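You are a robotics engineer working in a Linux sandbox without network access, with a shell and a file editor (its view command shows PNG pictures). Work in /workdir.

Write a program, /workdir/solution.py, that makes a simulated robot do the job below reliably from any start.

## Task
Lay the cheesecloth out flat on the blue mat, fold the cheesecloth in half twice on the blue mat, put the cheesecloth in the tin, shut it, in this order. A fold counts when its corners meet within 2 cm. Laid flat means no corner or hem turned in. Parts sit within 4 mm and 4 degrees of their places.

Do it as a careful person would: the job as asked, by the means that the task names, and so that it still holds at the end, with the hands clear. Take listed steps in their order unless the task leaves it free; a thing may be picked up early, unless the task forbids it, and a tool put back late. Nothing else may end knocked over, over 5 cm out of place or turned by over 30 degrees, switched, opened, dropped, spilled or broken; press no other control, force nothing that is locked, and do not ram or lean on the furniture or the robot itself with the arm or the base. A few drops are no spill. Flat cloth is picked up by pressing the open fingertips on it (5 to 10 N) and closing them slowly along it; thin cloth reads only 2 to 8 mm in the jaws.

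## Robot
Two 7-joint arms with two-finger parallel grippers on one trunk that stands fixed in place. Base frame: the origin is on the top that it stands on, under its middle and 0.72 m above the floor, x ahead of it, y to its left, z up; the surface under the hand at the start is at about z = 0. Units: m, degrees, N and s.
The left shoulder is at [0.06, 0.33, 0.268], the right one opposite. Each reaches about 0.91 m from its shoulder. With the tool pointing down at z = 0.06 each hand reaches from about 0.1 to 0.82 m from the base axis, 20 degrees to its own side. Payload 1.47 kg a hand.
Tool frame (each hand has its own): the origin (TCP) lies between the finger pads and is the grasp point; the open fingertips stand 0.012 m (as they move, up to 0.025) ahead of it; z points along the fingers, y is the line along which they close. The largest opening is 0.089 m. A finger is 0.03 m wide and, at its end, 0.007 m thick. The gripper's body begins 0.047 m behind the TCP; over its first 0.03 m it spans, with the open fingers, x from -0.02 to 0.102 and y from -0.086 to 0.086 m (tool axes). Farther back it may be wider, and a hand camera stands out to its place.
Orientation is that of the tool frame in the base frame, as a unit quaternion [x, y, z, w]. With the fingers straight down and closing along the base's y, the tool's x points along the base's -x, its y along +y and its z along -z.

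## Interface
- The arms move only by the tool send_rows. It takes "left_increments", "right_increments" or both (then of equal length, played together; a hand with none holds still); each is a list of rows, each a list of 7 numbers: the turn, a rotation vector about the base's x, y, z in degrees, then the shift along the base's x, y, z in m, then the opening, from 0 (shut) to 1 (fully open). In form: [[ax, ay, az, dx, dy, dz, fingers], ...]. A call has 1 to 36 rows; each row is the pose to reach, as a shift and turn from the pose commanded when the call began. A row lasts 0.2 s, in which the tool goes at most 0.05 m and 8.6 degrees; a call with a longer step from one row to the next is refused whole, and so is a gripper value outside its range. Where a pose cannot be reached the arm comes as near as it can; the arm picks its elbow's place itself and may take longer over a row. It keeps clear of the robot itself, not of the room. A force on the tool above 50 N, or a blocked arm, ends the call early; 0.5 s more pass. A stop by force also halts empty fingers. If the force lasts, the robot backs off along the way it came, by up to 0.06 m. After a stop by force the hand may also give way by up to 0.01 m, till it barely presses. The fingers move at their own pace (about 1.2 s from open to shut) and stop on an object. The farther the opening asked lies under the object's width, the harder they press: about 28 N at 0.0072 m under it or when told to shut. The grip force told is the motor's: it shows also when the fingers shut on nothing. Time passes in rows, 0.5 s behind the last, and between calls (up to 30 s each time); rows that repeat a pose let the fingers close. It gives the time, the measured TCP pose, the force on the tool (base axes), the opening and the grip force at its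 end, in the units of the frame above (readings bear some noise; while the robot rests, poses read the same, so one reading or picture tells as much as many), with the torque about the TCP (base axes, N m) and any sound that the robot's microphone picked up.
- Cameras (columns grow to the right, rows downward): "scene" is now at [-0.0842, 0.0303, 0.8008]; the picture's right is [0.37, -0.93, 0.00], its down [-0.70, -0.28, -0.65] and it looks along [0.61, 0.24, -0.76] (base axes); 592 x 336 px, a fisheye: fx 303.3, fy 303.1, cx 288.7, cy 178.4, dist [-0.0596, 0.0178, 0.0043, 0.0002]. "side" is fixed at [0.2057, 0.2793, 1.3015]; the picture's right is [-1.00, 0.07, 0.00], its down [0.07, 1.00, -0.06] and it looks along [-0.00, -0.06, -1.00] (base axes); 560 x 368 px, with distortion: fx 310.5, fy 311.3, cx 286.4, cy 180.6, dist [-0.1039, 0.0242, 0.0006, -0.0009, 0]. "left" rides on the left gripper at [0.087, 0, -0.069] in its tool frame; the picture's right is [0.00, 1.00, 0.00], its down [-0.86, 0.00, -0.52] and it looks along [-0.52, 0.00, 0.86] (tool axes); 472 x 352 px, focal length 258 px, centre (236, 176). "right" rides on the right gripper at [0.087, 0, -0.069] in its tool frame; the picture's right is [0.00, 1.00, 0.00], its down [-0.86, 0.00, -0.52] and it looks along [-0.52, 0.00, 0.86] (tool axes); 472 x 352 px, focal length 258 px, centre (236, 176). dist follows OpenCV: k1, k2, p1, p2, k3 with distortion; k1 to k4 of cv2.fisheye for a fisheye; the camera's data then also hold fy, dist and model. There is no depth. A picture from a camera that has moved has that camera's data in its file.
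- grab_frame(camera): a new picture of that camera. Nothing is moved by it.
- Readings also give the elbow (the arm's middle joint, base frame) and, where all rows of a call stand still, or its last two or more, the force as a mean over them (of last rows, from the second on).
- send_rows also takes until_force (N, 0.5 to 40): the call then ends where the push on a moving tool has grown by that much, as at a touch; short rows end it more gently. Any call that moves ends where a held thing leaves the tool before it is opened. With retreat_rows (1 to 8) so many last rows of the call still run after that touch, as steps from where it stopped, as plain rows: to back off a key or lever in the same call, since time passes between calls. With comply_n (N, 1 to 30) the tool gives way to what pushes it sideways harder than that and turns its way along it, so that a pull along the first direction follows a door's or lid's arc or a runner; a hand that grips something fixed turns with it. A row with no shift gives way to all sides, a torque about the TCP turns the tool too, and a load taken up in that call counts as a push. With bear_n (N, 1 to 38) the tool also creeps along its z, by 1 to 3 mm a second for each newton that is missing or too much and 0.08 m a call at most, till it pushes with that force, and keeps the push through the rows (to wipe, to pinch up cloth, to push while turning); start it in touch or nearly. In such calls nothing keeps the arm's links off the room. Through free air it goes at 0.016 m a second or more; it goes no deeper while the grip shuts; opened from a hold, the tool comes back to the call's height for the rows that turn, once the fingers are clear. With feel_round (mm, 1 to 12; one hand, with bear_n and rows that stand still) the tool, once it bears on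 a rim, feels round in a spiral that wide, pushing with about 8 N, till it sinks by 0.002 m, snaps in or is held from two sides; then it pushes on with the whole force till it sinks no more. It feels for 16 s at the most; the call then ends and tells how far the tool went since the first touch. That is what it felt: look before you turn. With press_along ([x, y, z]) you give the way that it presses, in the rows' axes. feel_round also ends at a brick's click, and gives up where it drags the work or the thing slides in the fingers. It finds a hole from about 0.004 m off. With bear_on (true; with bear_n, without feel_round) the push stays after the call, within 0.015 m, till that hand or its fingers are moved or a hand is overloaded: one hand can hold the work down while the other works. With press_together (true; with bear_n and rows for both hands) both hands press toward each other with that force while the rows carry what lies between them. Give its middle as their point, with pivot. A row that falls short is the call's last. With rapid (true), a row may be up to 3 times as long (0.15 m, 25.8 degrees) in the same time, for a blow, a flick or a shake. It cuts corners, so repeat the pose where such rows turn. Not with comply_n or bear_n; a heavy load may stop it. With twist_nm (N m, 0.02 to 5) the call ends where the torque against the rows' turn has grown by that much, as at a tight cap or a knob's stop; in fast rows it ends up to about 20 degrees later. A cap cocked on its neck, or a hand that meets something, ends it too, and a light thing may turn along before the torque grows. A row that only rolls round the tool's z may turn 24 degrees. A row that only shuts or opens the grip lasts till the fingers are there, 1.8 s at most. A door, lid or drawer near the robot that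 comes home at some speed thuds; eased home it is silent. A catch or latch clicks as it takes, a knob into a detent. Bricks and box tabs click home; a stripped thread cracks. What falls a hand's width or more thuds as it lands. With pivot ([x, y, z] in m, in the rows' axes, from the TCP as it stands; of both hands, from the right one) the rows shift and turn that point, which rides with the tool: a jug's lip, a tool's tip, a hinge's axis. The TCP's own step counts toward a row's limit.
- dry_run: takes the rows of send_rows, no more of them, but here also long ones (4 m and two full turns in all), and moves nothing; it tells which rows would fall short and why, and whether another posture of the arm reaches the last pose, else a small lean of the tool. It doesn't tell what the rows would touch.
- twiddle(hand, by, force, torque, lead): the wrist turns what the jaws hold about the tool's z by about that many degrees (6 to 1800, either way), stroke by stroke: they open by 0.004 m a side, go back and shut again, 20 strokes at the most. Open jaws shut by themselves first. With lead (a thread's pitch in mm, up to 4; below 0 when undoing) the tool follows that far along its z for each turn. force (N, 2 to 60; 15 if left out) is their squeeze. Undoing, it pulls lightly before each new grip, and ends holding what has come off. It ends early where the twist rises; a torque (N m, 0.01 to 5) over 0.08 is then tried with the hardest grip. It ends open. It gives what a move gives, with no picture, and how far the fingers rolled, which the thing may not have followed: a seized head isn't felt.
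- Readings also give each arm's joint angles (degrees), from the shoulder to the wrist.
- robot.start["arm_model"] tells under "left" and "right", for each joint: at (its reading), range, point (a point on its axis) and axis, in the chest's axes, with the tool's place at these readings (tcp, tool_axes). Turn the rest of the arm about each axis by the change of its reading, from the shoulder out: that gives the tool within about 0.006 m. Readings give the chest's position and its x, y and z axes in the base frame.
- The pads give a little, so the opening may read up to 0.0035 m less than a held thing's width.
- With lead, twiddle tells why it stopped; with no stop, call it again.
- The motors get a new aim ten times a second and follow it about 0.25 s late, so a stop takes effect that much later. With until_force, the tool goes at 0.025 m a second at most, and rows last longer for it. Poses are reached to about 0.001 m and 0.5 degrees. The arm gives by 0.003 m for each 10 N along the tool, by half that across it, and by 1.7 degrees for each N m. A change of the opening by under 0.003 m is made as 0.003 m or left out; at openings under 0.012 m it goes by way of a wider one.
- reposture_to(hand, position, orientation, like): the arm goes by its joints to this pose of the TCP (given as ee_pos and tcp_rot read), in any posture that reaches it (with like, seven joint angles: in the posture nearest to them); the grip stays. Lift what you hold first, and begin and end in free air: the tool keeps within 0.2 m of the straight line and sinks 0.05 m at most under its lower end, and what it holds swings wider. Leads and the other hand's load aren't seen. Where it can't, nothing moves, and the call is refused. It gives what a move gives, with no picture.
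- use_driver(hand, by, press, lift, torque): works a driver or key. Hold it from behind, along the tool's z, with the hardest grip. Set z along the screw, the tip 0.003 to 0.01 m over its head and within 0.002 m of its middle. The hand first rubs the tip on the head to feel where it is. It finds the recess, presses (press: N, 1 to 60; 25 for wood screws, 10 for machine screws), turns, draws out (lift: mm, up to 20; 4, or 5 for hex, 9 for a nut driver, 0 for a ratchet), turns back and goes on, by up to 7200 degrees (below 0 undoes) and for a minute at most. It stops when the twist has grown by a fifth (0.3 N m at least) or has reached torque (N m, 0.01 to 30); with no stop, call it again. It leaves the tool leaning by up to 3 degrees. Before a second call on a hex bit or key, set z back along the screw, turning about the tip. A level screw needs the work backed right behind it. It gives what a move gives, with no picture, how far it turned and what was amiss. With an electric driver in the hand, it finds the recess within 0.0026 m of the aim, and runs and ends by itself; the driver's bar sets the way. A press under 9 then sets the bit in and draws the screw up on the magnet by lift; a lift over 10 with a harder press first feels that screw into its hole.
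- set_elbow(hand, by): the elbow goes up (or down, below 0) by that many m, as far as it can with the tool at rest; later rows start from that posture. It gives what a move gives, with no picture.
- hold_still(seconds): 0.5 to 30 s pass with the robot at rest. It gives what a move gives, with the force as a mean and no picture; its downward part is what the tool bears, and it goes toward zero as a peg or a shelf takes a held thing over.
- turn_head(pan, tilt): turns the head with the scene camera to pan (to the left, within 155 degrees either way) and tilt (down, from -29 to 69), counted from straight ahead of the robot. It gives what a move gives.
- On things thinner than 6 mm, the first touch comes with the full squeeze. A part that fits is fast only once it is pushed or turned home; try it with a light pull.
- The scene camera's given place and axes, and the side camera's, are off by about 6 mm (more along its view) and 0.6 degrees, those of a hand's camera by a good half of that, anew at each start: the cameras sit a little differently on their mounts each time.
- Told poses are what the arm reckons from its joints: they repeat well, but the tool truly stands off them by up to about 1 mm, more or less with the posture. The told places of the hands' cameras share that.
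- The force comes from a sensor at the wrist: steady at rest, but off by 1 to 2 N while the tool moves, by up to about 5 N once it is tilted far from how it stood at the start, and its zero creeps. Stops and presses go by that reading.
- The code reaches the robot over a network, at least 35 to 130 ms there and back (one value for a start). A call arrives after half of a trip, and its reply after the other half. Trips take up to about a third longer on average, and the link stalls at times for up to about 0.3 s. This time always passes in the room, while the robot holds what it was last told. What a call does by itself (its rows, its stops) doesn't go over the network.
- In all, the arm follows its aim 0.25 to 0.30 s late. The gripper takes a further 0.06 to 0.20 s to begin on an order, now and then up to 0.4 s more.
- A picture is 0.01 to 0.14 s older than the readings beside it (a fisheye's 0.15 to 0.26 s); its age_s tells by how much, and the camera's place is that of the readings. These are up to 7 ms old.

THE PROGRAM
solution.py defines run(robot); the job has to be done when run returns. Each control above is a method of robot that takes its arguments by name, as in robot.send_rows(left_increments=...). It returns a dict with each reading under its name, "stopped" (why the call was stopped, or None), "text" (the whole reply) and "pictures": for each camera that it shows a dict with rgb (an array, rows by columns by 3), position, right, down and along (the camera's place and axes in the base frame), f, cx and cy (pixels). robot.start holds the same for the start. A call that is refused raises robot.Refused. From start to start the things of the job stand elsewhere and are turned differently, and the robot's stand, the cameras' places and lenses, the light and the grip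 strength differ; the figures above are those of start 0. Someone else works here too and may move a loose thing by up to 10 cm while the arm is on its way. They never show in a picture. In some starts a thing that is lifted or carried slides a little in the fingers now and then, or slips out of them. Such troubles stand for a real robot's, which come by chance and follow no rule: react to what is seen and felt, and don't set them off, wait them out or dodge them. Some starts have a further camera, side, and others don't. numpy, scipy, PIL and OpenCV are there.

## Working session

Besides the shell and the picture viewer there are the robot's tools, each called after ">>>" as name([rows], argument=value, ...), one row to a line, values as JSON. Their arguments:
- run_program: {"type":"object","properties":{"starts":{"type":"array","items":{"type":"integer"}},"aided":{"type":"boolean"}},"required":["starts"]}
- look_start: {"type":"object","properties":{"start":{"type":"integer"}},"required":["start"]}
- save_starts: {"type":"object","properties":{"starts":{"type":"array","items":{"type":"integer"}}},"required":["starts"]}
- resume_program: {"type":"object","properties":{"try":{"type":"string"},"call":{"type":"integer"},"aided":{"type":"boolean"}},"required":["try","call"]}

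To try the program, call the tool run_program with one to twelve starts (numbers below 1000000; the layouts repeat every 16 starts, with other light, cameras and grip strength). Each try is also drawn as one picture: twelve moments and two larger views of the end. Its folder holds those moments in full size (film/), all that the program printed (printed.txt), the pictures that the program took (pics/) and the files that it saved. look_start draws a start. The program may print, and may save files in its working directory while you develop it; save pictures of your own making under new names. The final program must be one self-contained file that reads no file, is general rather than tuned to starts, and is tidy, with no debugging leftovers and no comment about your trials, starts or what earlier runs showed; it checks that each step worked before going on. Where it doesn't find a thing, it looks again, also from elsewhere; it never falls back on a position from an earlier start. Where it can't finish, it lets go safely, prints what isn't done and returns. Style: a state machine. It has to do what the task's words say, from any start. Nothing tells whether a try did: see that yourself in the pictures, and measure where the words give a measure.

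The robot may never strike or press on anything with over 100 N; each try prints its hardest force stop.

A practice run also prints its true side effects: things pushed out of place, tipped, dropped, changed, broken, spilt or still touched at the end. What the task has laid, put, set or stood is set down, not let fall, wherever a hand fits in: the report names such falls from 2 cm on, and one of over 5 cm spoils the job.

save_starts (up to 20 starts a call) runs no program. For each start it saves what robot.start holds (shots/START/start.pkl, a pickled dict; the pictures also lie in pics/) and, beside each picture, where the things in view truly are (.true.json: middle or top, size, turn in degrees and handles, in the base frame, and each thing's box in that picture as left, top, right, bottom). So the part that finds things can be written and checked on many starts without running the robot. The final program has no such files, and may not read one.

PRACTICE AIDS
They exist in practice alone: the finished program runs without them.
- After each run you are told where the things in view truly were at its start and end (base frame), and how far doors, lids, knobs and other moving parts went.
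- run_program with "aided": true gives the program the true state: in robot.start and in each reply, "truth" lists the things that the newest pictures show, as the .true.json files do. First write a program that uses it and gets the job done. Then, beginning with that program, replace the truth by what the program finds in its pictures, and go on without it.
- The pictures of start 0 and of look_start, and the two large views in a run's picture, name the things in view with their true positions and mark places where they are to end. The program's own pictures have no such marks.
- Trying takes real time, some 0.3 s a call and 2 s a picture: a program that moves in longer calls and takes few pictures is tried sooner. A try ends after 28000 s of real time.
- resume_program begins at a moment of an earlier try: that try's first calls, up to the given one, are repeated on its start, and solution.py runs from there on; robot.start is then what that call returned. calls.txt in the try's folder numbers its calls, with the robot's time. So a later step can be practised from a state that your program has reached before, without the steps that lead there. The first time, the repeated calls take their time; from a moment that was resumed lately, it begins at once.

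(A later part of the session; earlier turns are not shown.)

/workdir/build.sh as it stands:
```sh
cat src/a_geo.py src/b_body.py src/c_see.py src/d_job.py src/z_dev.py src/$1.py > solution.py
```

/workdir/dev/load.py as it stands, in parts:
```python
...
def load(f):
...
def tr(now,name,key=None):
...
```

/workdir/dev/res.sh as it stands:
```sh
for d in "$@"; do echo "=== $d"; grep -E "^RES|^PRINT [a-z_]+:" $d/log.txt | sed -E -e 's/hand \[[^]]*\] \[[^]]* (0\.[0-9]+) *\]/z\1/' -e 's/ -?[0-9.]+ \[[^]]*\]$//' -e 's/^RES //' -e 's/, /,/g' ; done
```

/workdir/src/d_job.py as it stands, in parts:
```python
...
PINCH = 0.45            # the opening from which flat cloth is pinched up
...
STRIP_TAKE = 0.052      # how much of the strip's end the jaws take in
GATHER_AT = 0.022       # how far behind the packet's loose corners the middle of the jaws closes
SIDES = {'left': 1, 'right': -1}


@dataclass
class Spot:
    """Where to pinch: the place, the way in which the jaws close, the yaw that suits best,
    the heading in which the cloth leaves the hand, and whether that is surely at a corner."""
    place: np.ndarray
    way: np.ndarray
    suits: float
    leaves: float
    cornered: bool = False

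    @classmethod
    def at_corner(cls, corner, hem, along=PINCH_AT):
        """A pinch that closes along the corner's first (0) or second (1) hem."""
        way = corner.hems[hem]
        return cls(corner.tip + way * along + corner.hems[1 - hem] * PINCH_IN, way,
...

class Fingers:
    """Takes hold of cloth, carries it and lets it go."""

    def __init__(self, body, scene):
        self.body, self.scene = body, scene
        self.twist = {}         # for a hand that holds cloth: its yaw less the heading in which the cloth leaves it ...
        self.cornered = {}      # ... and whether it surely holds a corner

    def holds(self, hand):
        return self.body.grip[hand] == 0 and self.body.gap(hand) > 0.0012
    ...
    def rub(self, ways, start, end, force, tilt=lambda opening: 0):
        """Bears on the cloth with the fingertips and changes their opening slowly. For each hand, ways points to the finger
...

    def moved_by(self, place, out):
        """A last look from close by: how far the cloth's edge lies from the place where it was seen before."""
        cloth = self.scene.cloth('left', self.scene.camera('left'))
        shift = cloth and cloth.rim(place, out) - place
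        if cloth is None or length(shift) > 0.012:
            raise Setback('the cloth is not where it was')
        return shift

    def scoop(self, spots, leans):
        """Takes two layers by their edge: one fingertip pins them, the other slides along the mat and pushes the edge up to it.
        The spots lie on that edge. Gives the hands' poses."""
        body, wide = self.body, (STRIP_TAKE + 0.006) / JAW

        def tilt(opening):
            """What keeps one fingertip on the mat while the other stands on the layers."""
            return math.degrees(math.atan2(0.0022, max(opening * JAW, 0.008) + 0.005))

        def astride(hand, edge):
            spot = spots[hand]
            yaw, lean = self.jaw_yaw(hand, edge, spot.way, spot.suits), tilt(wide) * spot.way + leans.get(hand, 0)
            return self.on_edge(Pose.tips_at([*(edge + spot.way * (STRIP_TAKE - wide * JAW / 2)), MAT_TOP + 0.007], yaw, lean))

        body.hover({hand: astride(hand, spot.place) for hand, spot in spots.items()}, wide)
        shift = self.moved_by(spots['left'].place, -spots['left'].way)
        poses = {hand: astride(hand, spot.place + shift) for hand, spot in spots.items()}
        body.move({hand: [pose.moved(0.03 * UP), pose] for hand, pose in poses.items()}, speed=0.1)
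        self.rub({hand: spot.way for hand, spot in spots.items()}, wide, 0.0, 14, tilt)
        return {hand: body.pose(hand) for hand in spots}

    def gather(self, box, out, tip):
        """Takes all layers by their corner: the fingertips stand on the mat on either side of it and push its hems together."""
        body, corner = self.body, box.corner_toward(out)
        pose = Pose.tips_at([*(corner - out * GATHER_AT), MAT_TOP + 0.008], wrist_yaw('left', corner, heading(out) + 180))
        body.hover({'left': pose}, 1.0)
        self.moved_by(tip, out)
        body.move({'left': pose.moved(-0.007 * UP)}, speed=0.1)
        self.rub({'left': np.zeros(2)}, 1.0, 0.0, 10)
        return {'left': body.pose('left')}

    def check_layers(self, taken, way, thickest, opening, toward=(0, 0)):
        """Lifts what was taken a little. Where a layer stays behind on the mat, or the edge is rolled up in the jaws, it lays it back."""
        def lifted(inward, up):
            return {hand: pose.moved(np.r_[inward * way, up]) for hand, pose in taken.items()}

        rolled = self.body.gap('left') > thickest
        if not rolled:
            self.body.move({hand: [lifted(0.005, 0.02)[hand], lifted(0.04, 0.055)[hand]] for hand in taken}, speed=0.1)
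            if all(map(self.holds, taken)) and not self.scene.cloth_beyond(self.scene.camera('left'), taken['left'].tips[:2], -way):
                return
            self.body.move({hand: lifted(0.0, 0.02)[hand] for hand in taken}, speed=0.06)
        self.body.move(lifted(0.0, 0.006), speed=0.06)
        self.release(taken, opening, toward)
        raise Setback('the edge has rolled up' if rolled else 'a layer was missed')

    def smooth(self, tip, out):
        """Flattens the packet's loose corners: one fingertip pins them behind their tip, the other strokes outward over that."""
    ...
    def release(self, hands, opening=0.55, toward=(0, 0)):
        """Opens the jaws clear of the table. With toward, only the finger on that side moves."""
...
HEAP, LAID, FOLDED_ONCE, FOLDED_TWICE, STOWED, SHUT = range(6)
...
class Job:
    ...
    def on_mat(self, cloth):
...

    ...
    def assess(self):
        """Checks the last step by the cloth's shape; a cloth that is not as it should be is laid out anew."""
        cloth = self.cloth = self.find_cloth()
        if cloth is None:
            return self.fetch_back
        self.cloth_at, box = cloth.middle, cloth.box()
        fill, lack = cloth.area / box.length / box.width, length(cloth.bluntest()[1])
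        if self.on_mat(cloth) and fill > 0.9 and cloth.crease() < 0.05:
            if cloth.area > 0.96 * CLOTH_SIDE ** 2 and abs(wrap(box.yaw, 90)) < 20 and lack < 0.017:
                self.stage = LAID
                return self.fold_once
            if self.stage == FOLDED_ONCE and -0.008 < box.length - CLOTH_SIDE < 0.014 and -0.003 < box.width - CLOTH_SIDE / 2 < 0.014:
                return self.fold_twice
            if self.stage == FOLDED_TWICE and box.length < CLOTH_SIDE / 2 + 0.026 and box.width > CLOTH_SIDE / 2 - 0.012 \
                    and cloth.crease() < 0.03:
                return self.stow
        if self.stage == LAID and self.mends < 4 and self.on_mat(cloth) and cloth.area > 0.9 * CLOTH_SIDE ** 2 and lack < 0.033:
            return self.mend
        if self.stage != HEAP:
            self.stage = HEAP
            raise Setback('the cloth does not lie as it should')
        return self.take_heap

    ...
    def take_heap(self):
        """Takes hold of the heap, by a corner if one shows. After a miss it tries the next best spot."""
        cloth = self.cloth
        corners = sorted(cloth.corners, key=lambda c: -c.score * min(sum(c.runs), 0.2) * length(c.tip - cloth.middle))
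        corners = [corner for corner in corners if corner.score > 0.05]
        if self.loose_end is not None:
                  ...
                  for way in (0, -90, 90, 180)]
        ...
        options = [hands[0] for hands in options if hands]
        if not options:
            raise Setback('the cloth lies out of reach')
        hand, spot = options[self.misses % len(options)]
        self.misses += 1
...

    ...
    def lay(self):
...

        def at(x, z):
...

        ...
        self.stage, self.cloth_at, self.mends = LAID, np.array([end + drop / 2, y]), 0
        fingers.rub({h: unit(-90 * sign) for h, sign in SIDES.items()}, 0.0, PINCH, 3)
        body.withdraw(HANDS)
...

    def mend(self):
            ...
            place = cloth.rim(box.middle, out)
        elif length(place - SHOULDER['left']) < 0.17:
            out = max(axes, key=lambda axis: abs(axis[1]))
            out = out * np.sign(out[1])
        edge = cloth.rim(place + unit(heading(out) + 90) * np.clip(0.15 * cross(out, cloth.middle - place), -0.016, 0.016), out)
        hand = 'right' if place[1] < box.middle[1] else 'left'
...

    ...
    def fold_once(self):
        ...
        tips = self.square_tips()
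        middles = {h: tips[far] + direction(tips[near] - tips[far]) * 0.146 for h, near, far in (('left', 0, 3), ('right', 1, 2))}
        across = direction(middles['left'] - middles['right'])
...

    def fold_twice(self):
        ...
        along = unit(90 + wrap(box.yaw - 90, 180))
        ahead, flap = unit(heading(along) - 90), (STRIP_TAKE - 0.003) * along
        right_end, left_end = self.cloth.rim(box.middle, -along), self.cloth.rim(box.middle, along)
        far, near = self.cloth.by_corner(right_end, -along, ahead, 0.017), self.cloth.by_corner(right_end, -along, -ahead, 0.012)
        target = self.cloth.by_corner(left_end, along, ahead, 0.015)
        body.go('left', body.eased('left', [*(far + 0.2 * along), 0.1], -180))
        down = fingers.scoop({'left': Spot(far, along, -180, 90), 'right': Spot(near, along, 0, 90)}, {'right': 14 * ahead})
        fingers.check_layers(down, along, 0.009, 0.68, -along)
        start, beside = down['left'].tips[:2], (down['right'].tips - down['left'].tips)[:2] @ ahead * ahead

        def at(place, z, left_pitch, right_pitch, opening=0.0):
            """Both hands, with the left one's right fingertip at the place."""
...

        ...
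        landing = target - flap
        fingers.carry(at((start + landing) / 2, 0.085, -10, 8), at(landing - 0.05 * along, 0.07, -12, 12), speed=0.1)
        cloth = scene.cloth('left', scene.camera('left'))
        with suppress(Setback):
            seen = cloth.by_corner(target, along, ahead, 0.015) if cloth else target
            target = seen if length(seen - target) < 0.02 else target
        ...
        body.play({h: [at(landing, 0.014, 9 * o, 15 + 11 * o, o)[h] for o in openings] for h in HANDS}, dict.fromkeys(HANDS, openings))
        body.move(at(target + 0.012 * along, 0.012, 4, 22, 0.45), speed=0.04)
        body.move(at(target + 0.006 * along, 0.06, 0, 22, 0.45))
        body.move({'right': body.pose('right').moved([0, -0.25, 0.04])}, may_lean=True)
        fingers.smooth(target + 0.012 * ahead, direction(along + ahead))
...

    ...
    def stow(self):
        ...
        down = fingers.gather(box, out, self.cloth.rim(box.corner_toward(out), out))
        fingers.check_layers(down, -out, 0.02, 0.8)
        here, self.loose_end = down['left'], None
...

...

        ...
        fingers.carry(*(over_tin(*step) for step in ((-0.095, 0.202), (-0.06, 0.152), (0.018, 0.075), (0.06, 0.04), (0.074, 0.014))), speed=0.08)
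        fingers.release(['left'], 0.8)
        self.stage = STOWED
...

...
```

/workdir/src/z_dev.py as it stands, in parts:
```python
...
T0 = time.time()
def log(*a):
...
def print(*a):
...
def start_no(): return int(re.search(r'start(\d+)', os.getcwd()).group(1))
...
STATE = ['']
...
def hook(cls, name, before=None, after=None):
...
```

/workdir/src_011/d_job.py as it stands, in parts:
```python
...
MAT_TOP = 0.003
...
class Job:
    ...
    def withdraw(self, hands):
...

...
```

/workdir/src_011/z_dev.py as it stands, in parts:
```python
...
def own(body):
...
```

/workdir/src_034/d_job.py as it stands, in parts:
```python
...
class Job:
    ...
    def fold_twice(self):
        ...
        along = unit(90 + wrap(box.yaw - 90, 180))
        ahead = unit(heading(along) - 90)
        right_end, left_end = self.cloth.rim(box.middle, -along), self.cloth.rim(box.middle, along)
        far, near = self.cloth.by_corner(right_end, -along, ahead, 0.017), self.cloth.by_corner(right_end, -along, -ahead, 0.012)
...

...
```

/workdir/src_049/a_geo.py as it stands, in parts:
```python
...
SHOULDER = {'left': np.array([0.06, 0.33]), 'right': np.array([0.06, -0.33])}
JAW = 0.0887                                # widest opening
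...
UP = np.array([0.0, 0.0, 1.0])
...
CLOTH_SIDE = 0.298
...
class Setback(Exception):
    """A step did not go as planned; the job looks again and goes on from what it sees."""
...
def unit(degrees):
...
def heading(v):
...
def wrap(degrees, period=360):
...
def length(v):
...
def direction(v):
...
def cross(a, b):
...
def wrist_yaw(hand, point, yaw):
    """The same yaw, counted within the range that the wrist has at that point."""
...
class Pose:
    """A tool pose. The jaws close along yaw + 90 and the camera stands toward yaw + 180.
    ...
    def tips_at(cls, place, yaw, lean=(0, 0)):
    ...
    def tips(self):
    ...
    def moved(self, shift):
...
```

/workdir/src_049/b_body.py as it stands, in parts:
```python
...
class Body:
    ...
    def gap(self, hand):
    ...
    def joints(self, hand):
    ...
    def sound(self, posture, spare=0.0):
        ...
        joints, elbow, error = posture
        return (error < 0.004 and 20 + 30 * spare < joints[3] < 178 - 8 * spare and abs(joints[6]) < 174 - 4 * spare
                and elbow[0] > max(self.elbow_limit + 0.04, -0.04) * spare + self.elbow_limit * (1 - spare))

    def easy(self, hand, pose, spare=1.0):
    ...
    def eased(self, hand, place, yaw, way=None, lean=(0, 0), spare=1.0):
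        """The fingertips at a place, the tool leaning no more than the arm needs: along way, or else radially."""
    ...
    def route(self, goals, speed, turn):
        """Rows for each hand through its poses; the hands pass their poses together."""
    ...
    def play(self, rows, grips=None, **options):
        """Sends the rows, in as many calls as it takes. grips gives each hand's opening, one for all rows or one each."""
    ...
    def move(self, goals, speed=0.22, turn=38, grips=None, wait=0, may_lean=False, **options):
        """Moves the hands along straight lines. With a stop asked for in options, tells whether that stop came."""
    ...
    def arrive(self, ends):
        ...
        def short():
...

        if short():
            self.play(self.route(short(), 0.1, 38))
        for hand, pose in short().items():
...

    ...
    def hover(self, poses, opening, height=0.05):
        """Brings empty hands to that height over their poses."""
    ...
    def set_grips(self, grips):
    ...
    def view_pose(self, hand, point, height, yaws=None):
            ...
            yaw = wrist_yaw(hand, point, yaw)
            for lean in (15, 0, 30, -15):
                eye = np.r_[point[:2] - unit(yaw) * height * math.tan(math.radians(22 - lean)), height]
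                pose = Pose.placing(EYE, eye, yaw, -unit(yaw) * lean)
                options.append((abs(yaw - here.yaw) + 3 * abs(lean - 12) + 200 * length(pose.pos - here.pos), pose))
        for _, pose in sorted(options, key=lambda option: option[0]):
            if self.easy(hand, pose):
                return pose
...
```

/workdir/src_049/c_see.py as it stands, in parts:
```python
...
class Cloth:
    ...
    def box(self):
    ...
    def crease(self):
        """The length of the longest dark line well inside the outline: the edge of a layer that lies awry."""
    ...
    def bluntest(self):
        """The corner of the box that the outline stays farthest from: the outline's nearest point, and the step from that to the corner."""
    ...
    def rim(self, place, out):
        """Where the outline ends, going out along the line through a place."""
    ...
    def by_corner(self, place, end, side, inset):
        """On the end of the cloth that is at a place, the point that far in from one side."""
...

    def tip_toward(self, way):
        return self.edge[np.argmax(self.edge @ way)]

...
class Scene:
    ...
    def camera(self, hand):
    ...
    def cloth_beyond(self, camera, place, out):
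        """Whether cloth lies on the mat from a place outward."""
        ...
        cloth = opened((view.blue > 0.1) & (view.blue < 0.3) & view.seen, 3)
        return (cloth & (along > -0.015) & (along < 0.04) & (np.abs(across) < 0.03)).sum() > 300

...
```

```bash
cd /workdir; sh dev/res.sh runs/050_* | cut -c1-200
```

```text
=== runs/050_start240
freed z0.004 [[4,-3,1],[7,-297,0],[-1,-299,0]] 2D 299 3D 299 g 0.0487 0.0487
strip z0.004 [[4,-3,1],[7,-297,0],[-1,-299,0]] 2D 299 3D 299 g 0.0887 0.0887
rub lr z0.004 [[4,-2,1],[2,-246,10],[-2,-245,2]] 2D 246 3D 246 g 0.0037 0.0043
presmooth z0.004 [[4,-2,1],[2,9,12],[8,-8,13]] 2D 18 3D 18 g 0.0397 0.0403
rub l z0.003 [[4,-1,1],[2,12,2],[10,1,5]] 2D 14 3D 14 g 0.0415 0.0403
folded z0.004 [[4,-2,1],[3,10,10],[10,-2,13]] 2D 14 3D 17 g 0.0403 0.0403
rub l z0.004 [[4,2,0],[3,3,21],[2,-1,27]] 2D 4 3D 27 g 0.004 0.0887
freed z0.001 [[-127,8,19],[64,166,14],[63,170,18]] 2D 250 3D 250 g 0.0707 0.0887
PRINT settle: the packet does not lie folded in the tin
PRINT take_heap: the cloth lies out of reach
PRINT assess: the cloth does not lie as it should
=== runs/050_start241
PRINT mend: the left hand fell short of [0.14 0.35 0.08]
PRINT mend: the left hand fell short of [0.14 0.35 0.08]
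PRINT mend: the left hand fell short of [0.14 0.35 0.08]
PRINT mend: the left hand fell short of [0.14 0.35 0.08]
PRINT assess: the cloth does not lie as it should
freed z0.008 [[10,-296,-4],[3,-304,-4],[-6,-6,-4]] 2D 304 3D 304 g 0.0484 0.0484
strip z0.008 [[10,-296,-4],[3,-304,-4],[-6,-6,-4]] 2D 304 3D 304 g 0.0884 0.0884
rub lr z0.007 [[-1,-257,40],[1,-251,5],[-6,-5,-3]] 2D 257 3D 260 g 0.0036 0.0044
PRINT fold_twice: the left hand fell short of [0.38 0.41 0.04]
rub l z0.009 [[-1,-1,7],[-14,-17,34],[-3,-5,-5]] 2D 22 3D 42 g 0.0044 0.0888
freed z0.01 [[4,-8,1],[-12,-3,23],[3,-1,-6]] 2D 17 3D 33 g 0.0712 0.0888
PRINT stow: a layer was missed
=== runs/050_start242
freed z0.004 [[9,-4,0],[10,-299,1],[6,-297,0]] 2D 299 3D 299 g 0.0488 0.0488
strip z0.004 [[9,-4,0],[10,-299,1],[6,-297,0]] 2D 299 3D 299 g 0.0888 0.0888
rub lr z0.004 [[9,-4,0],[5,-249,3],[0,-249,1]] 2D 249 3D 249 g 0.0099 0.0053
freed z0.004 [[9,-4,0],[3,-285,0],[1,-280,0]] 2D 285 3D 285 g 0.06 0.0607
PRINT fold_twice: the edge has rolled up
strip z0.004 [[9,-4,0],[3,-285,0],[1,-280,0]] 2D 285 3D 285 g 0.0888 0.0888
rub lr z0.004 [[9,-4,0],[5,-235,2],[-1,-235,3]] 2D 235 3D 235 g 0.0039 0.006
presmooth z0.004 [[9,-4,0],[10,26,3],[11,-2,10]] 2D 30 3D 30 g 0.04 0.0396
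rub l z0.003 [[9,-3,1],[9,26,6],[11,2,15]] 2D 29 3D 29 g 0.0389 0.0396
folded z0.004 [[9,-3,0],[10,27,2],[15,3,12]] 2D 30 3D 30 g 0.0412 0.0396
rub l z0.004 [[1,0,1],[11,12,17],[8,6,26]] 2D 16 3D 28 g 0.0039 0.0883
freed z0.005 [[12,-3,0],[18,23,13],[21,4,8]] 2D 29 3D 32 g 0.0708 0.0883
presmooth z0.005 [[12,-3,0],[18,23,13],[21,4,8]] 2D 29 3D 32 g 0.0888 0.0883
rub l z0.005 [[16,-6,-1],[20,23,0],[22,4,0]] 2D 30 3D 30 g 0.0407 0.0883
stowed z0.005 [[16,-5,0],[20,25,1],[23,5,4]] 2D 32 3D 32 g 0.04 0.0883
=== runs/050_start243
freed z0.004 [[6,1,0],[8,-294,5],[5,-295,0]] 2D 296 3D 296 g 0.0488 0.0488
strip z0.004 [[6,1,0],[8,-294,5],[5,-295,0]] 2D 296 3D 296 g 0.0887 0.0887
rub lr z0.004 [[6,-1,0],[5,-249,11],[2,-247,1]] 2D 249 3D 249 g 0.004 0.0067
presmooth z0.004 [[7,0,1],[-1,31,5],[-11,24,8]] 2D 32 3D 32 g 0.0395 0.04
rub l z0.004 [[7,0,1],[-1,33,4],[-12,25,10]] 2D 34 3D 34 g 0.0393 0.04
folded z0.004 [[7,0,1],[7,34,4],[12,27,8]] 2D 35 3D 35 g 0.0413 0.04
rub l z0.004 [[1,4,0],[14,19,12],[10,12,19]] 2D 24 3D 26 g 0.0045 0.0887
freed z0.022 [[-36,1,11],[149,170,-17],[145,170,-7]] 2D 251 3D 252 g 0.0712 0.0887
PRINT settle: the packet does not lie folded in the tin
rub l z0.007 [[289,-16,7],[273,-303,-3],[-20,-276,2]] 2D 408 3D 408 g 0.0685 0.0887
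rub l z0.006 [[291,18,8],[285,-273,-2],[-9,-245,2]] 2D 399 3D 399 g 0.0132 0.0887
rub l z0.006 [[281,-26,8],[268,-316,-2],[-26,-288,3]] 2D 414 3D 414 g 0.0848 0.0887
freed z0.004 [[13,-12,11],[17,-304,1],[10,-297,0]] 2D 304 3D 304 g 0.0488 0.0488
strip z0.004 [[13,-12,11],[17,-304,1],[10,-297,0]] 2D 304 3D 304 g 0.0887 0.0887
rub lr z0.004 [[13,-13,11],[15,-258,2],[8,-258,0]] 2D 258 3D 258 g 0.0107 0.004
freed z0.004 [[13,-13,11],[12,-286,0],[5,-277,0]] 2D 286 3D 286 g 0.0605 0.0607
PRINT fold_twice: the edge has rolled up
=== runs/050_start244
freed z0.004 [[2,-1,5],[3,-297,5],[-1,-298,0]] 2D 298 3D 298 g 0.049 0.049
strip z0.004 [[2,-1,5],[3,-297,5],[-1,-298,0]] 2D 298 3D 298 g 0.0887 0.0887
rub lr z0.004 [[3,-1,5],[1,-248,11],[-2,-247,1]] 2D 248 3D 248 g 0.0044 0.0031
presmooth z0.004 [[3,-2,2],[6,6,11],[4,-7,14]] 2D 13 3D 16 g 0.0401 0.0401
rub l z0.004 [[2,-2,0],[6,9,3],[13,6,10]] 2D 14 3D 17 g 0.0408 0.0401
folded z0.004 [[3,-1,1],[9,9,9],[16,0,14]] 2D 16 3D 21 g 0.0408 0.0401
rub l z0.004 [[1,2,2],[3,4,16],[0,-1,21]] 2D 6 3D 21 g 0.0037 0.0884
freed z0.005 [[-18,26,0],[-10,37,2],[-10,39,10]] 2D 40 3D 41 g 0.0707 0.0884
presmooth z0.005 [[-18,26,0],[-10,37,2],[-10,39,10]] 2D 40 3D 41 g 0.0887 0.0884
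rub l z0.005 [[-17,37,-1],[-11,51,0],[-12,53,3]] 2D 54 3D 54 g 0.0411 0.0884
stowed z0.005 [[-15,30,0],[-11,47,4],[-12,46,7]] 2D 48 3D 48 g 0.0408 0.0884
=== runs/050_start245
PRINT assess: the cloth does not lie as it should
PRINT assess: the cloth does not lie as it should
PRINT assess: the cloth does not lie as it should
=== runs/050_start246
freed z0.004 [[5,-3,0],[8,-298,0],[1,-299,0]] 2D 299 3D 299 g 0.0487 0.0487
strip z0.004 [[5,-3,0],[8,-298,0],[1,-299,0]] 2D 299 3D 299 g 0.0888 0.0888
rub lr z0.004 [[5,-3,1],[1,-249,9],[-1,-247,1]] 2D 249 3D 249 g 0.0036 0.004
presmooth z0.004 [[5,-3,1],[5,0,13],[5,-14,13]] 2D 15 3D 20 g 0.0397 0.0397
rub l z0.004 [[5,-3,0],[6,4,1],[6,-9,4]] 2D 13 3D 13 g 0.0416 0.0397
folded z0.004 [[4,-3,1],[6,2,10],[6,-12,13]] 2D 14 3D 19 g 0.0403 0.0397
rub l z0.004 [[0,-3,0],[0,-1,26],[-5,-8,32]] 2D 9 3D 33 g 0.0044 0.0884
freed z0.005 [[-1,2,1],[5,4,20],[5,-5,15]] 2D 9 3D 21 g 0.0712 0.0884
presmooth z0.005 [[-1,2,1],[5,4,20],[5,-5,15]] 2D 9 3D 21 g 0.0888 0.0884
rub l z0.005 [[-2,6,0],[4,11,5],[5,-9,3]] 2D 20 3D 20 g 0.0412 0.0884
stowed z0.005 [[-4,7,1],[3,9,16],[6,-8,15]] 2D 18 3D 23 g 0.0412 0.0884
=== runs/050_start247
freed z0.031 [[25,0,0],[27,-287,-25],[21,-288,-27]] 2D 289 3D 290 g 0.0488 0.0485
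strip z0.031 [[25,0,0],[27,-287,-25],[21,-288,-27]] 2D 289 3D 290 g 0.0887 0.0884
rub lr z0.007 [[11,-5,1],[6,-248,7],[2,-247,-2]] 2D 248 3D 248 g 0.0041 0.0041
presmooth z0.004 [[9,-7,1],[14,9,8],[7,-9,14]] 2D 19 3D 20 g 0.0399 0.0396
rub l z0.004 [[9,-6,0],[15,12,2],[11,-3,3]] 2D 19 3D 19 g 0.0411 0.0396
folded z0.004 [[9,-6,2],[15,11,8],[11,-6,13]] 2D 19 3D 20 g 0.0411 0.0396
rub l z0.004 [[4,3,1],[4,3,23],[2,0,18]] 2D 5 3D 24 g 0.0036 0.0887
freed z0.006 [[-20,37,4],[-9,41,35],[-10,36,24]] 2D 42 3D 55 g 0.0712 0.0887
presmooth z0.006 [[-20,37,4],[-9,41,35],[-10,36,24]] 2D 42 3D 55 g 0.0887 0.0887
rub l z0.005 [[-22,42,-1],[-5,48,0],[-4,36,1]] 2D 48 3D 48 g 0.0417 0.0887
stowed z0.007 [[-24,31,1],[-9,44,-1],[-10,36,7]] 2D 45 3D 45 g 0.0408 0.0887
=== runs/050_start249
freed z0.004 [[-1,-2,2],[4,-298,1],[-3,-298,0]] 2D 298 3D 298 g 0.0488 0.0488
strip z0.004 [[-1,-2,2],[4,-298,1],[-3,-298,0]] 2D 298 3D 298 g 0.0887 0.0887
rub lr z0.004 [[0,-2,2],[-2,-247,4],[-8,-247,0]] 2D 247 3D 247 g 0.0065 0.0043
presmooth z0.004 [[-1,-1,2],[2,12,13],[-1,0,16]] 2D 13 3D 18 g 0.0403 0.0403
rub l z0.004 [[-1,-1,2],[1,12,13],[-1,5,16]] 2D 13 3D 18 g 0.0428 0.0403
folded z0.004 [[-1,-1,2],[1,11,15],[1,4,17]] 2D 12 3D 19 g 0.0412 0.0403
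rub l z0.004 [[0,0,1],[5,5,18],[-1,-4,23]] 2D 11 3D 23 g 0.0049 0.0887
freed z0.005 [[-8,76,0],[4,92,27],[-4,95,33]] 2D 95 3D 101 g 0.0713 0.0887
PRINT settle: the packet does not lie folded in the tin
PRINT take_trailing_corner: no two opposite corners were found
=== runs/050_start252
PRINT mend: the left hand fell short of [0.14 0.36 0.08]
PRINT mend: the left hand fell short of [0.14 0.36 0.08]
PRINT mend: the left hand fell short of [0.14 0.36 0.08]
PRINT mend: the left hand fell short of [0.14 0.36 0.08]
PRINT assess: the cloth does not lie as it should
PRINT assess: the cloth does not lie as it should
PRINT assess: stopped in row 3 (left hand): the arm was blocked (upper arm on something outside); the commanded pose is now the measured one
PRINT take_heap: the left arm cannot go straight to [0.38 0.56 0.22]
PRINT free_hands: the left arm cannot go straight to [0.21 0.35 0.35]
PRINT assess: the cloth does not lie as it should
=== runs/050_start253
freed z0.004 [[11,-4,1],[13,-299,5],[6,-298,0]] 2D 299 3D 299 g 0.0483 0.0486
strip z0.004 [[11,-4,1],[13,-299,5],[6,-298,0]] 2D 299 3D 299 g 0.0885 0.0889
rub lr z0.004 [[11,-4,2],[7,-249,9],[1,-248,1]] 2D 249 3D 249 g 0.0049 0.0042
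presmooth z0.004 [[9,-7,0],[18,5,3],[7,-9,13]] 2D 19 3D 20 g 0.0399 0.0399
rub l z0.004 [[9,-6,0],[18,6,0],[11,-2,2]] 2D 19 3D 19 g 0.0403 0.0399
folded z0.004 [[9,-7,0],[18,3,8],[10,-7,12]] 2D 18 3D 20 g 0.0407 0.0399
rub l z0.004 [[7,5,0],[18,9,14],[0,2,23]] 2D 20 3D 25 g 0.0049 0.0889
freed z0.005 [[1,9,0],[17,13,12],[16,-13,29]] 2D 27 3D 39 g 0.0714 0.0889
presmooth z0.005 [[1,9,0],[16,15,11],[11,-4,8]] 2D 22 3D 25 g 0.0885 0.0889
rub l z0.004 [[0,11,1],[13,15,10],[16,-7,4]] 2D 24 3D 24 g 0.041 0.0889
stowed z0.005 [[0,11,0],[15,16,8],[15,-6,7]] 2D 23 3D 24 g 0.0407 0.0889
=== runs/050_start254
freed z0.004 [[1,-6,0],[-2,-297,0],[-7,-298,0]] 2D 298 3D 298 g 0.0488 0.0485
strip z0.004 [[1,-6,0],[-2,-297,0],[-7,-298,0]] 2D 298 3D 298 g 0.0887 0.0884
rub lr z0.004 [[1,-6,0],[-2,-250,10],[-11,-248,2]] 2D 250 3D 250 g 0.0044 0.0044
presmooth z0.004 [[3,-3,0],[5,4,15],[-2,-6,15]] 2D 12 3D 17 g 0.0396 0.0396
rub l z0.004 [[3,-3,1],[5,7,7],[-1,-1,10]] 2D 10 3D 12 g 0.0428 0.0396
folded z0.004 [[3,-3,0],[6,5,13],[0,-5,16]] 2D 12 3D 17 g 0.0399 0.0396
rub l z0.004 [[-3,0,0],[-2,1,28],[-11,-9,30]] 2D 14 3D 33 g 0.0044 0.0887
freed z0.005 [[-5,5,0],[-2,19,17],[-7,9,26]] 2D 19 3D 28 g 0.0712 0.0887
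presmooth z0.005 [[-5,5,0],[-2,19,17],[-7,9,26]] 2D 19 3D 28 g 0.0887 0.0887
rub l z0.005 [[-3,3,0],[-3,16,10],[-7,10,16]] 2D 16 3D 20 g 0.0405 0.0887
stowed z0.005 [[-3,4,0],[-2,17,9],[-6,9,18]] 2D 17 3D 21 g 0.0405 0.0887
```

```bash
cd /workdir; cp -r src src_050; grep -n "smooth(" src_049/d_job.py; grep -n "0.38 0.41\|out of reach" runs/050_start241/log.txt | cut -c1-260 | head -8; grep -n "fold_twice" runs/050_start241/moves.txt | tail -4 | cut -c1-520
```

```text
142:    def smooth(self, tip, out, force):
523:        fingers.smooth(target + 0.012 * ahead, direction(along + ahead), 30)
553:        fingers.smooth(self.tin.middle + diagonal * 0.088, diagonal, 15)
38:143.6 note ["left hand out of reach, approached as far as the arm can: row 1 (row 1: the arm would meet the robot's body; short by 0.008 m and 3.0 degrees)"]
49:158.3 note ["left hand out of reach, approached as far as the arm can: row 1 (row 1: the arm would meet the robot's body; short by 0.009 m and 4.0 degrees)"]
60:173.1 note ["left hand out of reach, approached as far as the arm can: row 1 (row 1: the arm would meet the robot's body; short by 0.013 m and 5.0 degrees)"]
71:188.3 note ["left hand out of reach, approached as far as the arm can: row 2 (row 2: the arm would meet the robot's body; short by 0.02 m and 7.0 degrees)"]
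84:198.9 note ["left hand out of reach, approached as far as the arm can: row 3 (row 3: the arm would meet the robot's body; short by 0.022 m and 0.0 degrees)"]
85:199.8 note ["left hand out of reach, approached as far as the arm can: row 1 (row 1: the arm would meet the robot's body; short by 0.011 m and 0.0 degrees)"]
139:375.3 note ["right hand out of reach, approached as far as the arm can: row 4 (row 4: the arm would meet the robot's body; short by 0.004 m and 0.0 degrees)"]
140:376.2 note ["right hand out of reach, approached as far as the arm can: row 1 (row 1: the arm would meet the robot's body; short by 0.017 m and 1.0 degrees)"]
172:372.2 +2.0 send_rows move<carry<fold_twice | l [0.3799 0.3324 0.0141] -178 [-4. -0.] g3.6 J[13, -2, -13, 156, 0, 30, 2] F[-1.2, 0.0, 0.6] | r [0.2665 0.329  0.0199] 1 [13. 15.] g4.0 J[70, 44, 4, 92, -23, 28, -90] F[1.0, 0.0, 1.1]
173:373.9 +1.7 send_rows fold_twice | l [0.3793 0.3528 0.015 ] -178 [-4.  4.] g39.6 J[11, -2, -14, 156, -9, 30, 8] F[-0.4, -0.2, 0.0] | r [0.2657 0.3484 0.0252] 2 [12. 21.] g40.4 J[70, 44, 4, 92, -23, 22, -89] F[0.0, -0.2, 0.0]
174:375.3 +1.4 send_rows move<fold_twice | l [0.3781 0.3836 0.0149] -178 [-4.  4.] g39.6 J[8, -2, -16, 156, -10, 31, 3] F[-0.5, -0.3, -0.4] | r [0.264  0.3742 0.0247] 2 [12. 21.] g40.4 J[70, 49, 5, 84, -23, 25, -90] F[0.0, -0.1, 0.1] right hand out of reach, approached as far as the arm can: row 4 (row 4: the arm would meet the robot's body; short by 0.004 m and 0.0 degrees)
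175:376.2 +0.9 send_rows arrive<move<fold_twice | l [0.3781 0.3984 0.0138] -178 [-4.  4.] g39.6 J[7, -2, -18, 155, -10, 30, 0] F[0.0, -0.3, -0.4] | r [0.2645 0.3738 0.0248] 2 [12. 21.] g40.4 J[70, 49, 5, 85, -23, 25, -90] F[0.1, -0.3, 0.4] right hand out of reach, approached as far as the arm can: row 1 (row 1: the arm would meet the robot's body; short by 0.017 m and 1.0 degrees)
```

```bash
cd /workdir; python3 - <<'E'
import re
def sub(f, a, b, n=1):
    s=open(f).read(); assert s.count(a)>=1, (f,a); assert n!=1 or s.count(a)==1,(a,s.count(a)); open(f,'w').write(s.replace(a,b))
B,C,D='src/b_body.py','src/c_see.py','src/d_job.py'
sub(B,"return (error < 0.004 and 20 + 30 * spare < joints[3] < 178 - 8 * spare and abs(joints[6]) < 174 - 4 * spare\n",
      "return (error < 0.004 and joints[1] > -65 and 20 + 30 * spare < joints[3] < 178 - 8 * spare and abs(joints[6]) < 174 - 4 * spare\n")
sub(B,"        if short():\n            self.play","        if short() and 'out of reach' not in self.now['text']:\n            self.play")
sub(B,"            for lean in (15, 0, 30, -15):\n","            for lean, spare in ((15, 1.0), (0, 0.6), (30, 1.0), (-15, 1.0)):\n")
sub(B,"200 * length(pose.pos - here.pos), pose))\n        for _, pose in sorted(options, key=lambda option: option[0]):\n            if self.easy(hand, pose):",
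      "200 * length(pose.pos - here.pos), pose, spare))\n        for _, pose, spare in sorted(options, key=lambda option: option[0]):\n            if self.easy(hand, pose, spare):")
sub(C,'''    def tip_toward(self, way):''','''    def neck(self, out, width):
        """Going in from the cloth's tip in a direction, the middle of the line on which it has grown that wide."""
        along, across = self.edge @ out, cross(out, self.edge)
        for depth in along.max() - np.arange(0.02, 0.062, 0.001):
            if np.ptp(across[along > depth - 0.001]) > width:
                break
        return out * depth + unit(heading(out) + 90) * (across[along > depth].min() + across[along > depth].max()) / 2

    def tip_toward(self, way):''')
sub(C,"(cloth & (along > -0.015) & (along < 0.04) & (np.abs(across) < 0.03)).sum() > 300","(cloth & (along > 0) & (along < 0.06) & (np.abs(across) < 0.03)).sum() > 300")
sub(D,"GATHER_AT = 0.022       # how far behind the packet's loose corners the middle of the jaws closes\n","")
sub(D,'''class Fingers:
    """Takes''','''@dataclass
class Grasp:
    """What is known of a way to take several layers at once."""
    thickest: float         # the most that the jaws read when it is right
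    rise: float             # how high it is lifted for a look under it ...
    bare: float             # ... and how far in from the jaws' place the mat is then bare
    opening: float          # the opening that lets it go again


SCOOP, GATHER = Grasp(0.009, 0.068, 0.015, 0.68), Grasp(0.02, 0.055, 0.028, 0.8)


class Fingers:
    """Takes''')
sub(D,'''    def moved_by(self, place, out):
        """A last look from close by: how far the cloth's edge lies from the place where it was seen before."""
        cloth = self.scene.cloth('left', self.scene.camera('left'))
        shift = cloth and cloth.rim(place, out) - place
        if cloth is None or length(shift) > 0.012:
            raise Setback('the cloth is not where it was')
        return shift
''','''    def last_look(self, place, out):
        """The cloth from close by, if its edge still lies where it was seen before."""
        cloth = self.scene.cloth('left', self.scene.camera('left'))
        if cloth is None or length(cloth.rim(place, out) - place) > 0.012:
            raise Setback('the cloth is not where it was')
        return cloth
''')
sub(D,'''        shift = self.moved_by(spots['left'].place, -spots['left'].way)
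''','''        place, out = spots['left'].place, -spots['left'].way
        shift = self.last_look(place, out).rim(place, out) - place
''')
sub(D,'''        pose = Pose.tips_at([*(corner - out * GATHER_AT), MAT_TOP + 0.008], wrist_yaw('left', corner, heading(out) + 180))
        body.hover({'left': pose}, 1.0)
        self.moved_by(tip, out)
        body.move({'left': pose.moved(-0.007 * UP)}, speed=0.1)
''','''        yaw = wrist_yaw('left', corner, heading(out) + 180)
        body.hover({'left': Pose.tips_at([*(corner - 0.025 * out), MAT_TOP + 0.008], yaw)}, 1.0)
        pose = Pose.tips_at([*(self.last_look(tip, out).neck(out, JAW - 0.007) + 0.015 * out), MAT_TOP + 0.001], yaw)
        body.move({'left': [pose.moved(0.04 * UP), pose]}, speed=0.1)
''')
sub(D,"def check_layers(self, taken, way, thickest, opening, toward=(0, 0)):","def check_layers(self, taken, way, grasp, toward=(0, 0)):")
sub(D,"rolled = self.body.gap('left') > thickest","rolled = self.body.gap('left') > grasp.thickest")
sub(D,"lifted(0.04, 0.055)[hand]]","lifted(0.04, grasp.rise)[hand]]")
sub(D,"            if all(map(self.holds, taken)) and not self.scene.cloth_beyond(self.scene.camera('left'), taken['left'].tips[:2], -way):\n",
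      "            under = taken['left'].tips[:2] + grasp.bare * way\n            if all(map(self.holds, taken)) and not self.scene.cloth_beyond(self.scene.camera('left'), under, -way):\n")
sub(D,"self.release(taken, opening, toward)","self.release(taken, grasp.opening, toward)")
sub(D,"fingers.check_layers(down, along, 0.009, 0.68, -along)","fingers.check_layers(down, along, SCOOP, -along)")
sub(D,"fingers.check_layers(down, -out, 0.02, 0.8)","fingers.check_layers(down, -out, GATHER)")
sub(D,"fingers.release(['left'], 0.8)","fingers.release(['left'], GATHER.opening)")
sub(D,'''        fill, lack = cloth.area / box.length / box.width, length(cloth.bluntest()[1])
        if self.on_mat(cloth) and fill > 0.9 and cloth.crease() < 0.05:
            if cloth.area > 0.96 * CLOTH_SIDE ** 2 and abs(wrap(box.yaw, 90)) < 20 and lack < 0.017:
''','''        place, step = cloth.bluntest()
        sharp = any(corner.score > 0.5 and length(corner.tip - place) < 0.02 for corner in cloth.corners)
        if self.on_mat(cloth) and cloth.area > 0.9 * box.length * box.width and cloth.crease() < 0.05:
            if cloth.area > 0.96 * CLOTH_SIDE ** 2 and abs(wrap(box.yaw, 90)) < 20 and length(step) < (0.03 if sharp else 0.017):
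''')
sub(D,'''        if self.stage == LAID and self.mends < 4 and self.on_mat(cloth) and cloth.area > 0.9 * CLOTH_SIDE ** 2 and lack < 0.033:
''','''        if self.stage == LAID and self.mends < 4 and self.on_mat(cloth) and cloth.area > 0.9 * CLOTH_SIDE ** 2 \\
                and length(step) < 0.033 and (length(step) < 0.015 or length(place - SHOULDER['left']) > 0.17):
''')
sub(D,'''        elif length(place - SHOULDER['left']) < 0.17:
            out = max(axes, key=lambda axis: abs(axis[1]))
            out = out * np.sign(out[1])
''','')
sub(D,"fingers.rub({h: unit(-90 * sign) for h, sign in SIDES.items()}, 0.0, PINCH, 3)","fingers.rub({h: unit(-90 * sign) for h, sign in SIDES.items()}, 0.0, PINCH, 3 + length(body.pose('left').lean) / 20)")
sub(D,"* 0.146 for h","* 0.1435 for h")
sub(D,"        ahead, flap = unit(heading(along) - 90), (STRIP_TAKE - 0.003) * along\n","        ahead = unit(heading(along) - 90)\n")
sub(D,"        target = self.cloth.by_corner(left_end, along, ahead, 0.015)\n","""        target = self.cloth.by_corner(left_end, along, ahead, 0.019)
        curled = np.clip(CLOTH_SIDE - 0.002 - (target - far) @ along, 0, 0.016)
        flap = (STRIP_TAKE - 0.003 + curled) * along
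""")
sub(D,"at((start + landing) / 2, 0.085, -10, 8), at(landing - 0.05 * along, 0.07, -12, 12)","at((start + landing) / 2, 0.095, -10, 8), at(landing - 0.05 * along, 0.078, -12, 12)")
sub(D,"cloth.by_corner(target, along, ahead, 0.015) if cloth","cloth.by_corner(target, along, ahead, 0.019) if cloth")
sub(D,"        body.move(at(target + 0.012 * along, 0.012, 4, 22, 0.45), speed=0.04)\n        body.move(at(target + 0.006 * along, 0.06, 0, 22, 0.45))\n",
"        body.play(body.route(at(target + 0.012 * along, 0.012, 4, 22, 0.45), 0.04, 38))\n        body.play(body.route(at(target + 0.006 * along, 0.06, 0, 22, 0.45), 0.2, 38))\n")
sub(D,"fingers.smooth(target + 0.012 * ahead,","fingers.smooth(target + 0.016 * ahead,")
sub(D,"        if not options:\n            raise Setback('the cloth lies out of reach')","        if not options:\n            return self.fetch_back")
E
grep -n "curled" -B3 -A3 src/d_job.py | head -30; cat dev/load.py; cat src/z_resume.py; cat dev/t35.py
```

```text
517-        right_end, left_end = self.cloth.rim(box.middle, -along), self.cloth.rim(box.middle, along)
518-        far, near = self.cloth.by_corner(right_end, -along, ahead, 0.017), self.cloth.by_corner(right_end, -along, -ahead, 0.012)
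519-        target = self.cloth.by_corner(left_end, along, ahead, 0.019)
520:        curled = np.clip(CLOTH_SIDE - 0.002 - (target - far) @ along, 0, 0.016)
521:        flap = (STRIP_TAKE - 0.003 + curled) * along
522-        body.go('left', body.eased('left', [*(far + 0.2 * along), 0.1], -180))
523-        down = fingers.scoop({'left': Spot(far, along, -180, 90), 'right': Spot(near, along, 0, 90)}, {'right': 14 * ahead})
524-        fingers.check_layers(down, along, SCOOP, -along)
import sys,types,pickle,glob,re,numpy as np
np.set_printoptions(precision=4, suppress=True, linewidth=200)
mod=types.ModuleType('sol'); sys.modules['sol']=mod; G=mod.__dict__
exec(''.join(open(f'/workdir/src/{n}.py').read() for n in ('a_geo','b_body','c_see','d_job')),G)
from sol import *
def load(f):
    cam,now,ex=pickle.load(open(f,'rb')); h=f[:-4].split('_')[-1]
    s=Scene(None); s.mount[h],s.wood[h],s.edge_x,(s.mat_low,s.mat_high)=ex['mount'],ex['wood'],ex['edge_x'],ex['mat']
    return s,h,remounted(cam,ex['mount']),now
def tr(now,name,key=None):
    for t in now.get('truth') or []:
        if t['name']==name and (key is None or key in t): return t
def spread(now):
    c=np.array(tr(now,'cheesecloth')['own_corners']); D=c[:,None]-c
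    return np.sort(np.linalg.norm(D[...,:2],axis=2)[np.triu_indices(4,1)])

import glob
def resumed(robot, tag):
    """fills in what a resumed start lacks; gives the saved calibration"""
    n = start_no(); first = pickle.load(open(f'/workdir/shots/{n if os.path.exists(f"/workdir/shots/{n}") else n % 16}/start.pkl', 'rb'))
    pk = {f: pickle.load(open(f, 'rb')) for f in sorted(glob.glob(f'/workdir/runs/{tag}_start{n}/p0*.pkl')) if 'survey' not in f}
    t = robot.start.get('time')
    now = min((p[1] for p in pk.values()), key=lambda x: abs(x['time'] - t))
    for k, v in {**first, **now}.items(): robot.start.setdefault(k, v)
    job = Job(robot); s = job.scene
    for f, p in pk.items():
        h = f[:-4].split('_')[-1]; s.mount[h], s.wood[h], s.edge_x, (s.mat_low, s.mat_high) = p[2]['mount'], p[2]['wood'], p[2]['edge_x'], p[2]['mat']
    job.surveyed = True; job.body.elbow_limit = s.mat_high[0] - 0.58
    job.cloth_at = np.array(truth(job.body, 'cheesecloth')['centre'][:2]) if truth(job.body, 'cheesecloth') else (s.mat_low + s.mat_high) / 2
    return job
def spread(body):
    c = np.array(truth(body, 'cheesecloth')['own_corners']); d = np.linalg.norm(c[:, None] - c, axis=2).max()
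    return f'spread {d*1e3:.0f} rel {((c - c[c[:, 2].argmin()]) * 1e3).round().astype(int).tolist()}'
from load import *
for d in sorted(glob.glob('/workdir/runs/043_*')+glob.glob('/workdir/runs/049_*')+glob.glob('/workdir/runs/05[0-9]_*')):
    fs=sorted(glob.glob(d+'/p0*_left.pkl'))
    for i,f in enumerate(fs[:-1]):
        if 'fold_twice' in f and 'assess' in fs[i+1]:
            s,h,cam,now=load(f)
            if now['left_finger_gap']>0.02 or now['left_ee_pos'][2]<0.08: continue
            c=s.cloth('left',cam); b=c.box(); P=np.array(now['left_ee_pos']); o=np.array(tr(now,'cheesecloth')['own_corners'])
            low=o[:,2]<0.03; far=c.edge[c.edge[:,0]>c.edge[:,0].max()-0.03]
            s2,h2,cam2,n2=load(fs[i+1]); o2=np.array(tr(n2,'cheesecloth')['own_corners']); b2=s2.cloth('left',cam2).box(); w=b2.length if abs(wrap(b2.yaw-90,180))<45 else b2.width
            print(d[14:],'len',round(np.ptp(far[:,1])*1e3),'hand',round((o[low,1].mean()-P[1])*1e3),'tips-hand',((o[~low]-P)*1e3).round().astype(int).tolist(),'g',now['left_finger_gap'],now['right_finger_gap'],'=> dy',((o2[~low,1]-o2[low,1].mean())*1e3).round(),'moved',round((o2[low,1].mean()-o[low,1].mean())*1e3),'w',round(w*1e3))
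```

```bash
cd /workdir/dev; cat > t37.py <<'E'
from load import *
for d in sorted(glob.glob('/workdir/runs/049_*')+glob.glob('/workdir/runs/05[0-9]_*')):
    fs=sorted(glob.glob(d+'/p0*_left.pkl'))
    for i,f in enumerate(fs[:-1]):
        if 'assess' in f and 'fold_twice' in fs[i+1]:
            s,h,cam,now=load(f); c=s.cloth('left',cam); box=c.box()
            along = unit(90 + wrap(box.yaw - 90, 180)); ahead=unit(heading(along)-90)
            r,l=c.rim(box.middle,-along),c.rim(box.middle,along)
            far,t=c.by_corner(r,-along,ahead,0.017),c.by_corner(l,along,ahead,0.019)
            o=np.array(tr(now,'cheesecloth')['own_corners'])[:,:2]@along
            print(d[14:],round((t-far)@along*1e3),round(box.length*1e3),round(box.width*1e3),((np.sort(o)-far@along)*1e3).round(), end=' | ')
        if 'stow' in f:
            s,h,cam,now=load(f); pos=np.array(now['left_ee_pos'])
            if now['left_finger_gap']>0.08 and pos[2]<0.1:
                out=Rotation.from_quat(now['left_tcp_rot']).apply([1,0,0])[:2]; out=direction(out); cl=s.cloth('left',cam); place=cl.neck(out,JAW-0.007)+0.015*out
                c=np.array(tr(now,'cheesecloth')['own_corners'])
                print('neck',((place-pos[:2])@out*1e3).round(),((c[:,:2]-place)@out*1e3).round(), end=' | ')
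    print()
E
python3 t37.py | cut -c1-260
```

```text
049_start221 300 307 156 [  3.  17. 298. 302.] | 049_start221 289 298 156 [  6.  16. 287. 291.] | 049_start221 283 293 156 [  7.  13. 281. 285.] | 049_start221 303 305 155 [  2.  10. 295. 298.] | neck -11.0 [ 17. -14.  21.  18.] | 
049_start222 298 306 158 [ -2.   3. 295. 297.] | 049_start222 293 299 158 [  3.   4. 289. 291.] | neck -14.0 [14. 16. 23. 10.] | 
049_start223 303 308 158 [  3.   5. 298. 303.] | 
049_start224 299 307 158 [  1.   3. 296. 299.] | neck -13.0 [15. 19. 21. 15.] | neck -11.0 [18. 24. 20. 15.] | 
049_start225 300 306 158 [  2.   2. 297. 300.] | 049_start225 301 309 159 [  3.   4. 297. 300.] | neck -8.0 [18. 12.  9. 17.] | 

049_start227 302 308 158 [  3.   3. 297. 301.] | 049_start227 287 297 158 [ -0.   2. 282. 287.] | 049_start227 297 307 158 [ -1.   2. 291. 296.] | 
049_start228 302 308 158 [  1.   3. 290. 299.] | 049_start228 295 299 158 [  9.  28. 284. 293.] | neck -12.0 [ 8. 14. 23. 17.] | neck -12.0 [12. 14. 25. 16.] | neck -14.0 [14. 16. 26. 14.] | 
049_start229 300 302 160 [  3.   3. 298. 301.] | 
049_start230 299 306 159 [  1.   1. 297. 299.] | 049_start230 288 299 159 [  3.   4. 287. 289.] | neck -14.0 [15. 16. 23. 11.] | neck -14.0 [20. 23. 26. 18.] | neck -17.0 [22. 26. 33. 20.] | neck -16.0 [22. 25. 34. 20.] | neck -17.0 [20. 24. 33. 20.] | neck -1
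049_start231 301 309 159 [  1.   2. 295. 299.] | neck -15.0 [16. 17. 20. 10.] | neck -13.0 [21. 25. 24. 11.] | neck -15.0 [21. 26. 25. 17.] | neck -14.0 [22. 27. 24. 17.] | 
049_start232 299 305 158 [  2.   2. 298. 300.] | 049_start232 300 307 158 [  3.   5. 297. 299.] | 
050_start240 298 307 158 [ -0.   2. 296. 299.] | neck -10.0 [15. 16. 24. 20.] | 
050_start241 307 308 157 [  2.  10. 300. 306.] | neck -7.0 [26. 25. 21. 17.] | 
050_start242 299 305 158 [ -1.   1. 294. 298.] | 050_start242 288 291 159 [  2.   7. 283. 287.] | neck -10.0 [-1.  4. 25. 12.] | 
050_start243 296 300 157 [  1.   2. 296. 297.] | neck -10.0 [-4.  1. 25. 24.] | 050_start243 304 305 159 [  1.   8. 293. 305.] | 
050_start244 302 307 158 [  4.   5. 301. 302.] | neck -11.0 [13. 14. 25. 25.] | 

050_start246 297 305 157 [  1.   2. 297. 300.] | neck -8.0 [20. 21. 26. 17.] | 
050_start247 305 311 159 [  3.   4. 291. 291.] | neck -11.0 [10. 14. 28. 16.] | 
050_start249 299 302 160 [  2.   2. 298. 300.] | neck -11.0 [18. 16. 26. 21.] | 

050_start253 301 307 155 [  3.   4. 298. 302.] | neck -10.0 [11. 16. 28. 16.] | 
050_start254 302 306 158 [  3.   4. 295. 301.] | neck -9.0 [18. 19. 26. 15.] | 
```

```bash
cd /workdir; sed -i 's/np.clip(CLOTH_SIDE - 0.002 - (target - far) @ along, 0, 0.016)/np.clip(CLOTH_SIDE - (target - far) @ along, 0, 0.016)/' src/d_job.py
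cat > src/x22.py <<'E'
N = start_no()
def setup(job):
    rec = job.recover
    def recover():
        return None if time.time() - T0 > (500 if job.stage < FOLDED_ONCE else 1100) else rec()
    job.recover = recover
    job.take_lid = lambda: None
def smooth(self, tip, out):
    body = self.body
    pin = tip - 0.046 * out
    pose = body.eased('left', [*pin, 0.013], wrist_yaw('left', pin, heading(out) + 90), lean=3 * out, spare=0.4)
    own('presmooth')
    for force in ([10, 20, 30] if N % 2 else [20, 30, 10]) if STATE[0] == 'fold_twice' else ([10, 25] if N % 4 < 2 else [25, 10]):
        body.hover({'left': pose}, 0.0)
        body.set_grips({'left': 0.0})
        body.move({'left': pose}, speed=0.06)
        self.rub({'left': -out}, 0.0, 0.46, 10, lambda opening: np.interp(opening, [0.36, 0.46], [0, 7]))
        body.play({'left': [body.pose('left')] * 20}, bear_n=force)
        own(f'  press {force}')
        body.move({'left': body.pose('left').moved(0.05 * UP)}, wait=4)
        own(f'after {force}')
    body.withdraw(['left'])
Fingers.smooth = smooth
hook(Job, 'fold_twice', before=lambda s: own('strip'))
hook(Fingers, 'scoop', after=lambda s, r, *a: own('scoop'))
hook(Fingers, 'gather', after=lambda s, r, *a: own('gather'))
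hook(Fingers, 'release', before=lambda s, *a: STATE[0] in ('stow',) and own('held'))
hook(Job, 'check_stowed', before=lambda s: own('stowed'))
hook(Cloth, 'crease', after=lambda s, r: log(f'     crease {r:.3f} blunt {length(s.bluntest()[1]):.3f}'))
E
sh build.sh x22; for n in 1 6; do python3 dev/mock.py $n 2>&1 | tail -3; done; tail -5 /tmp/mock/000_start6/log.txt | cut -c1-200
```

```text
NameError: name 'own' is not defined

['assess'] 5
NameError: name 'own' is not defined

['assess'] 5
  File "<string>", line 1634, in wrapped
  File "<string>", line 1686, in <lambda>
NameError: name 'own' is not defined

PRINT ['assess'] 5
```

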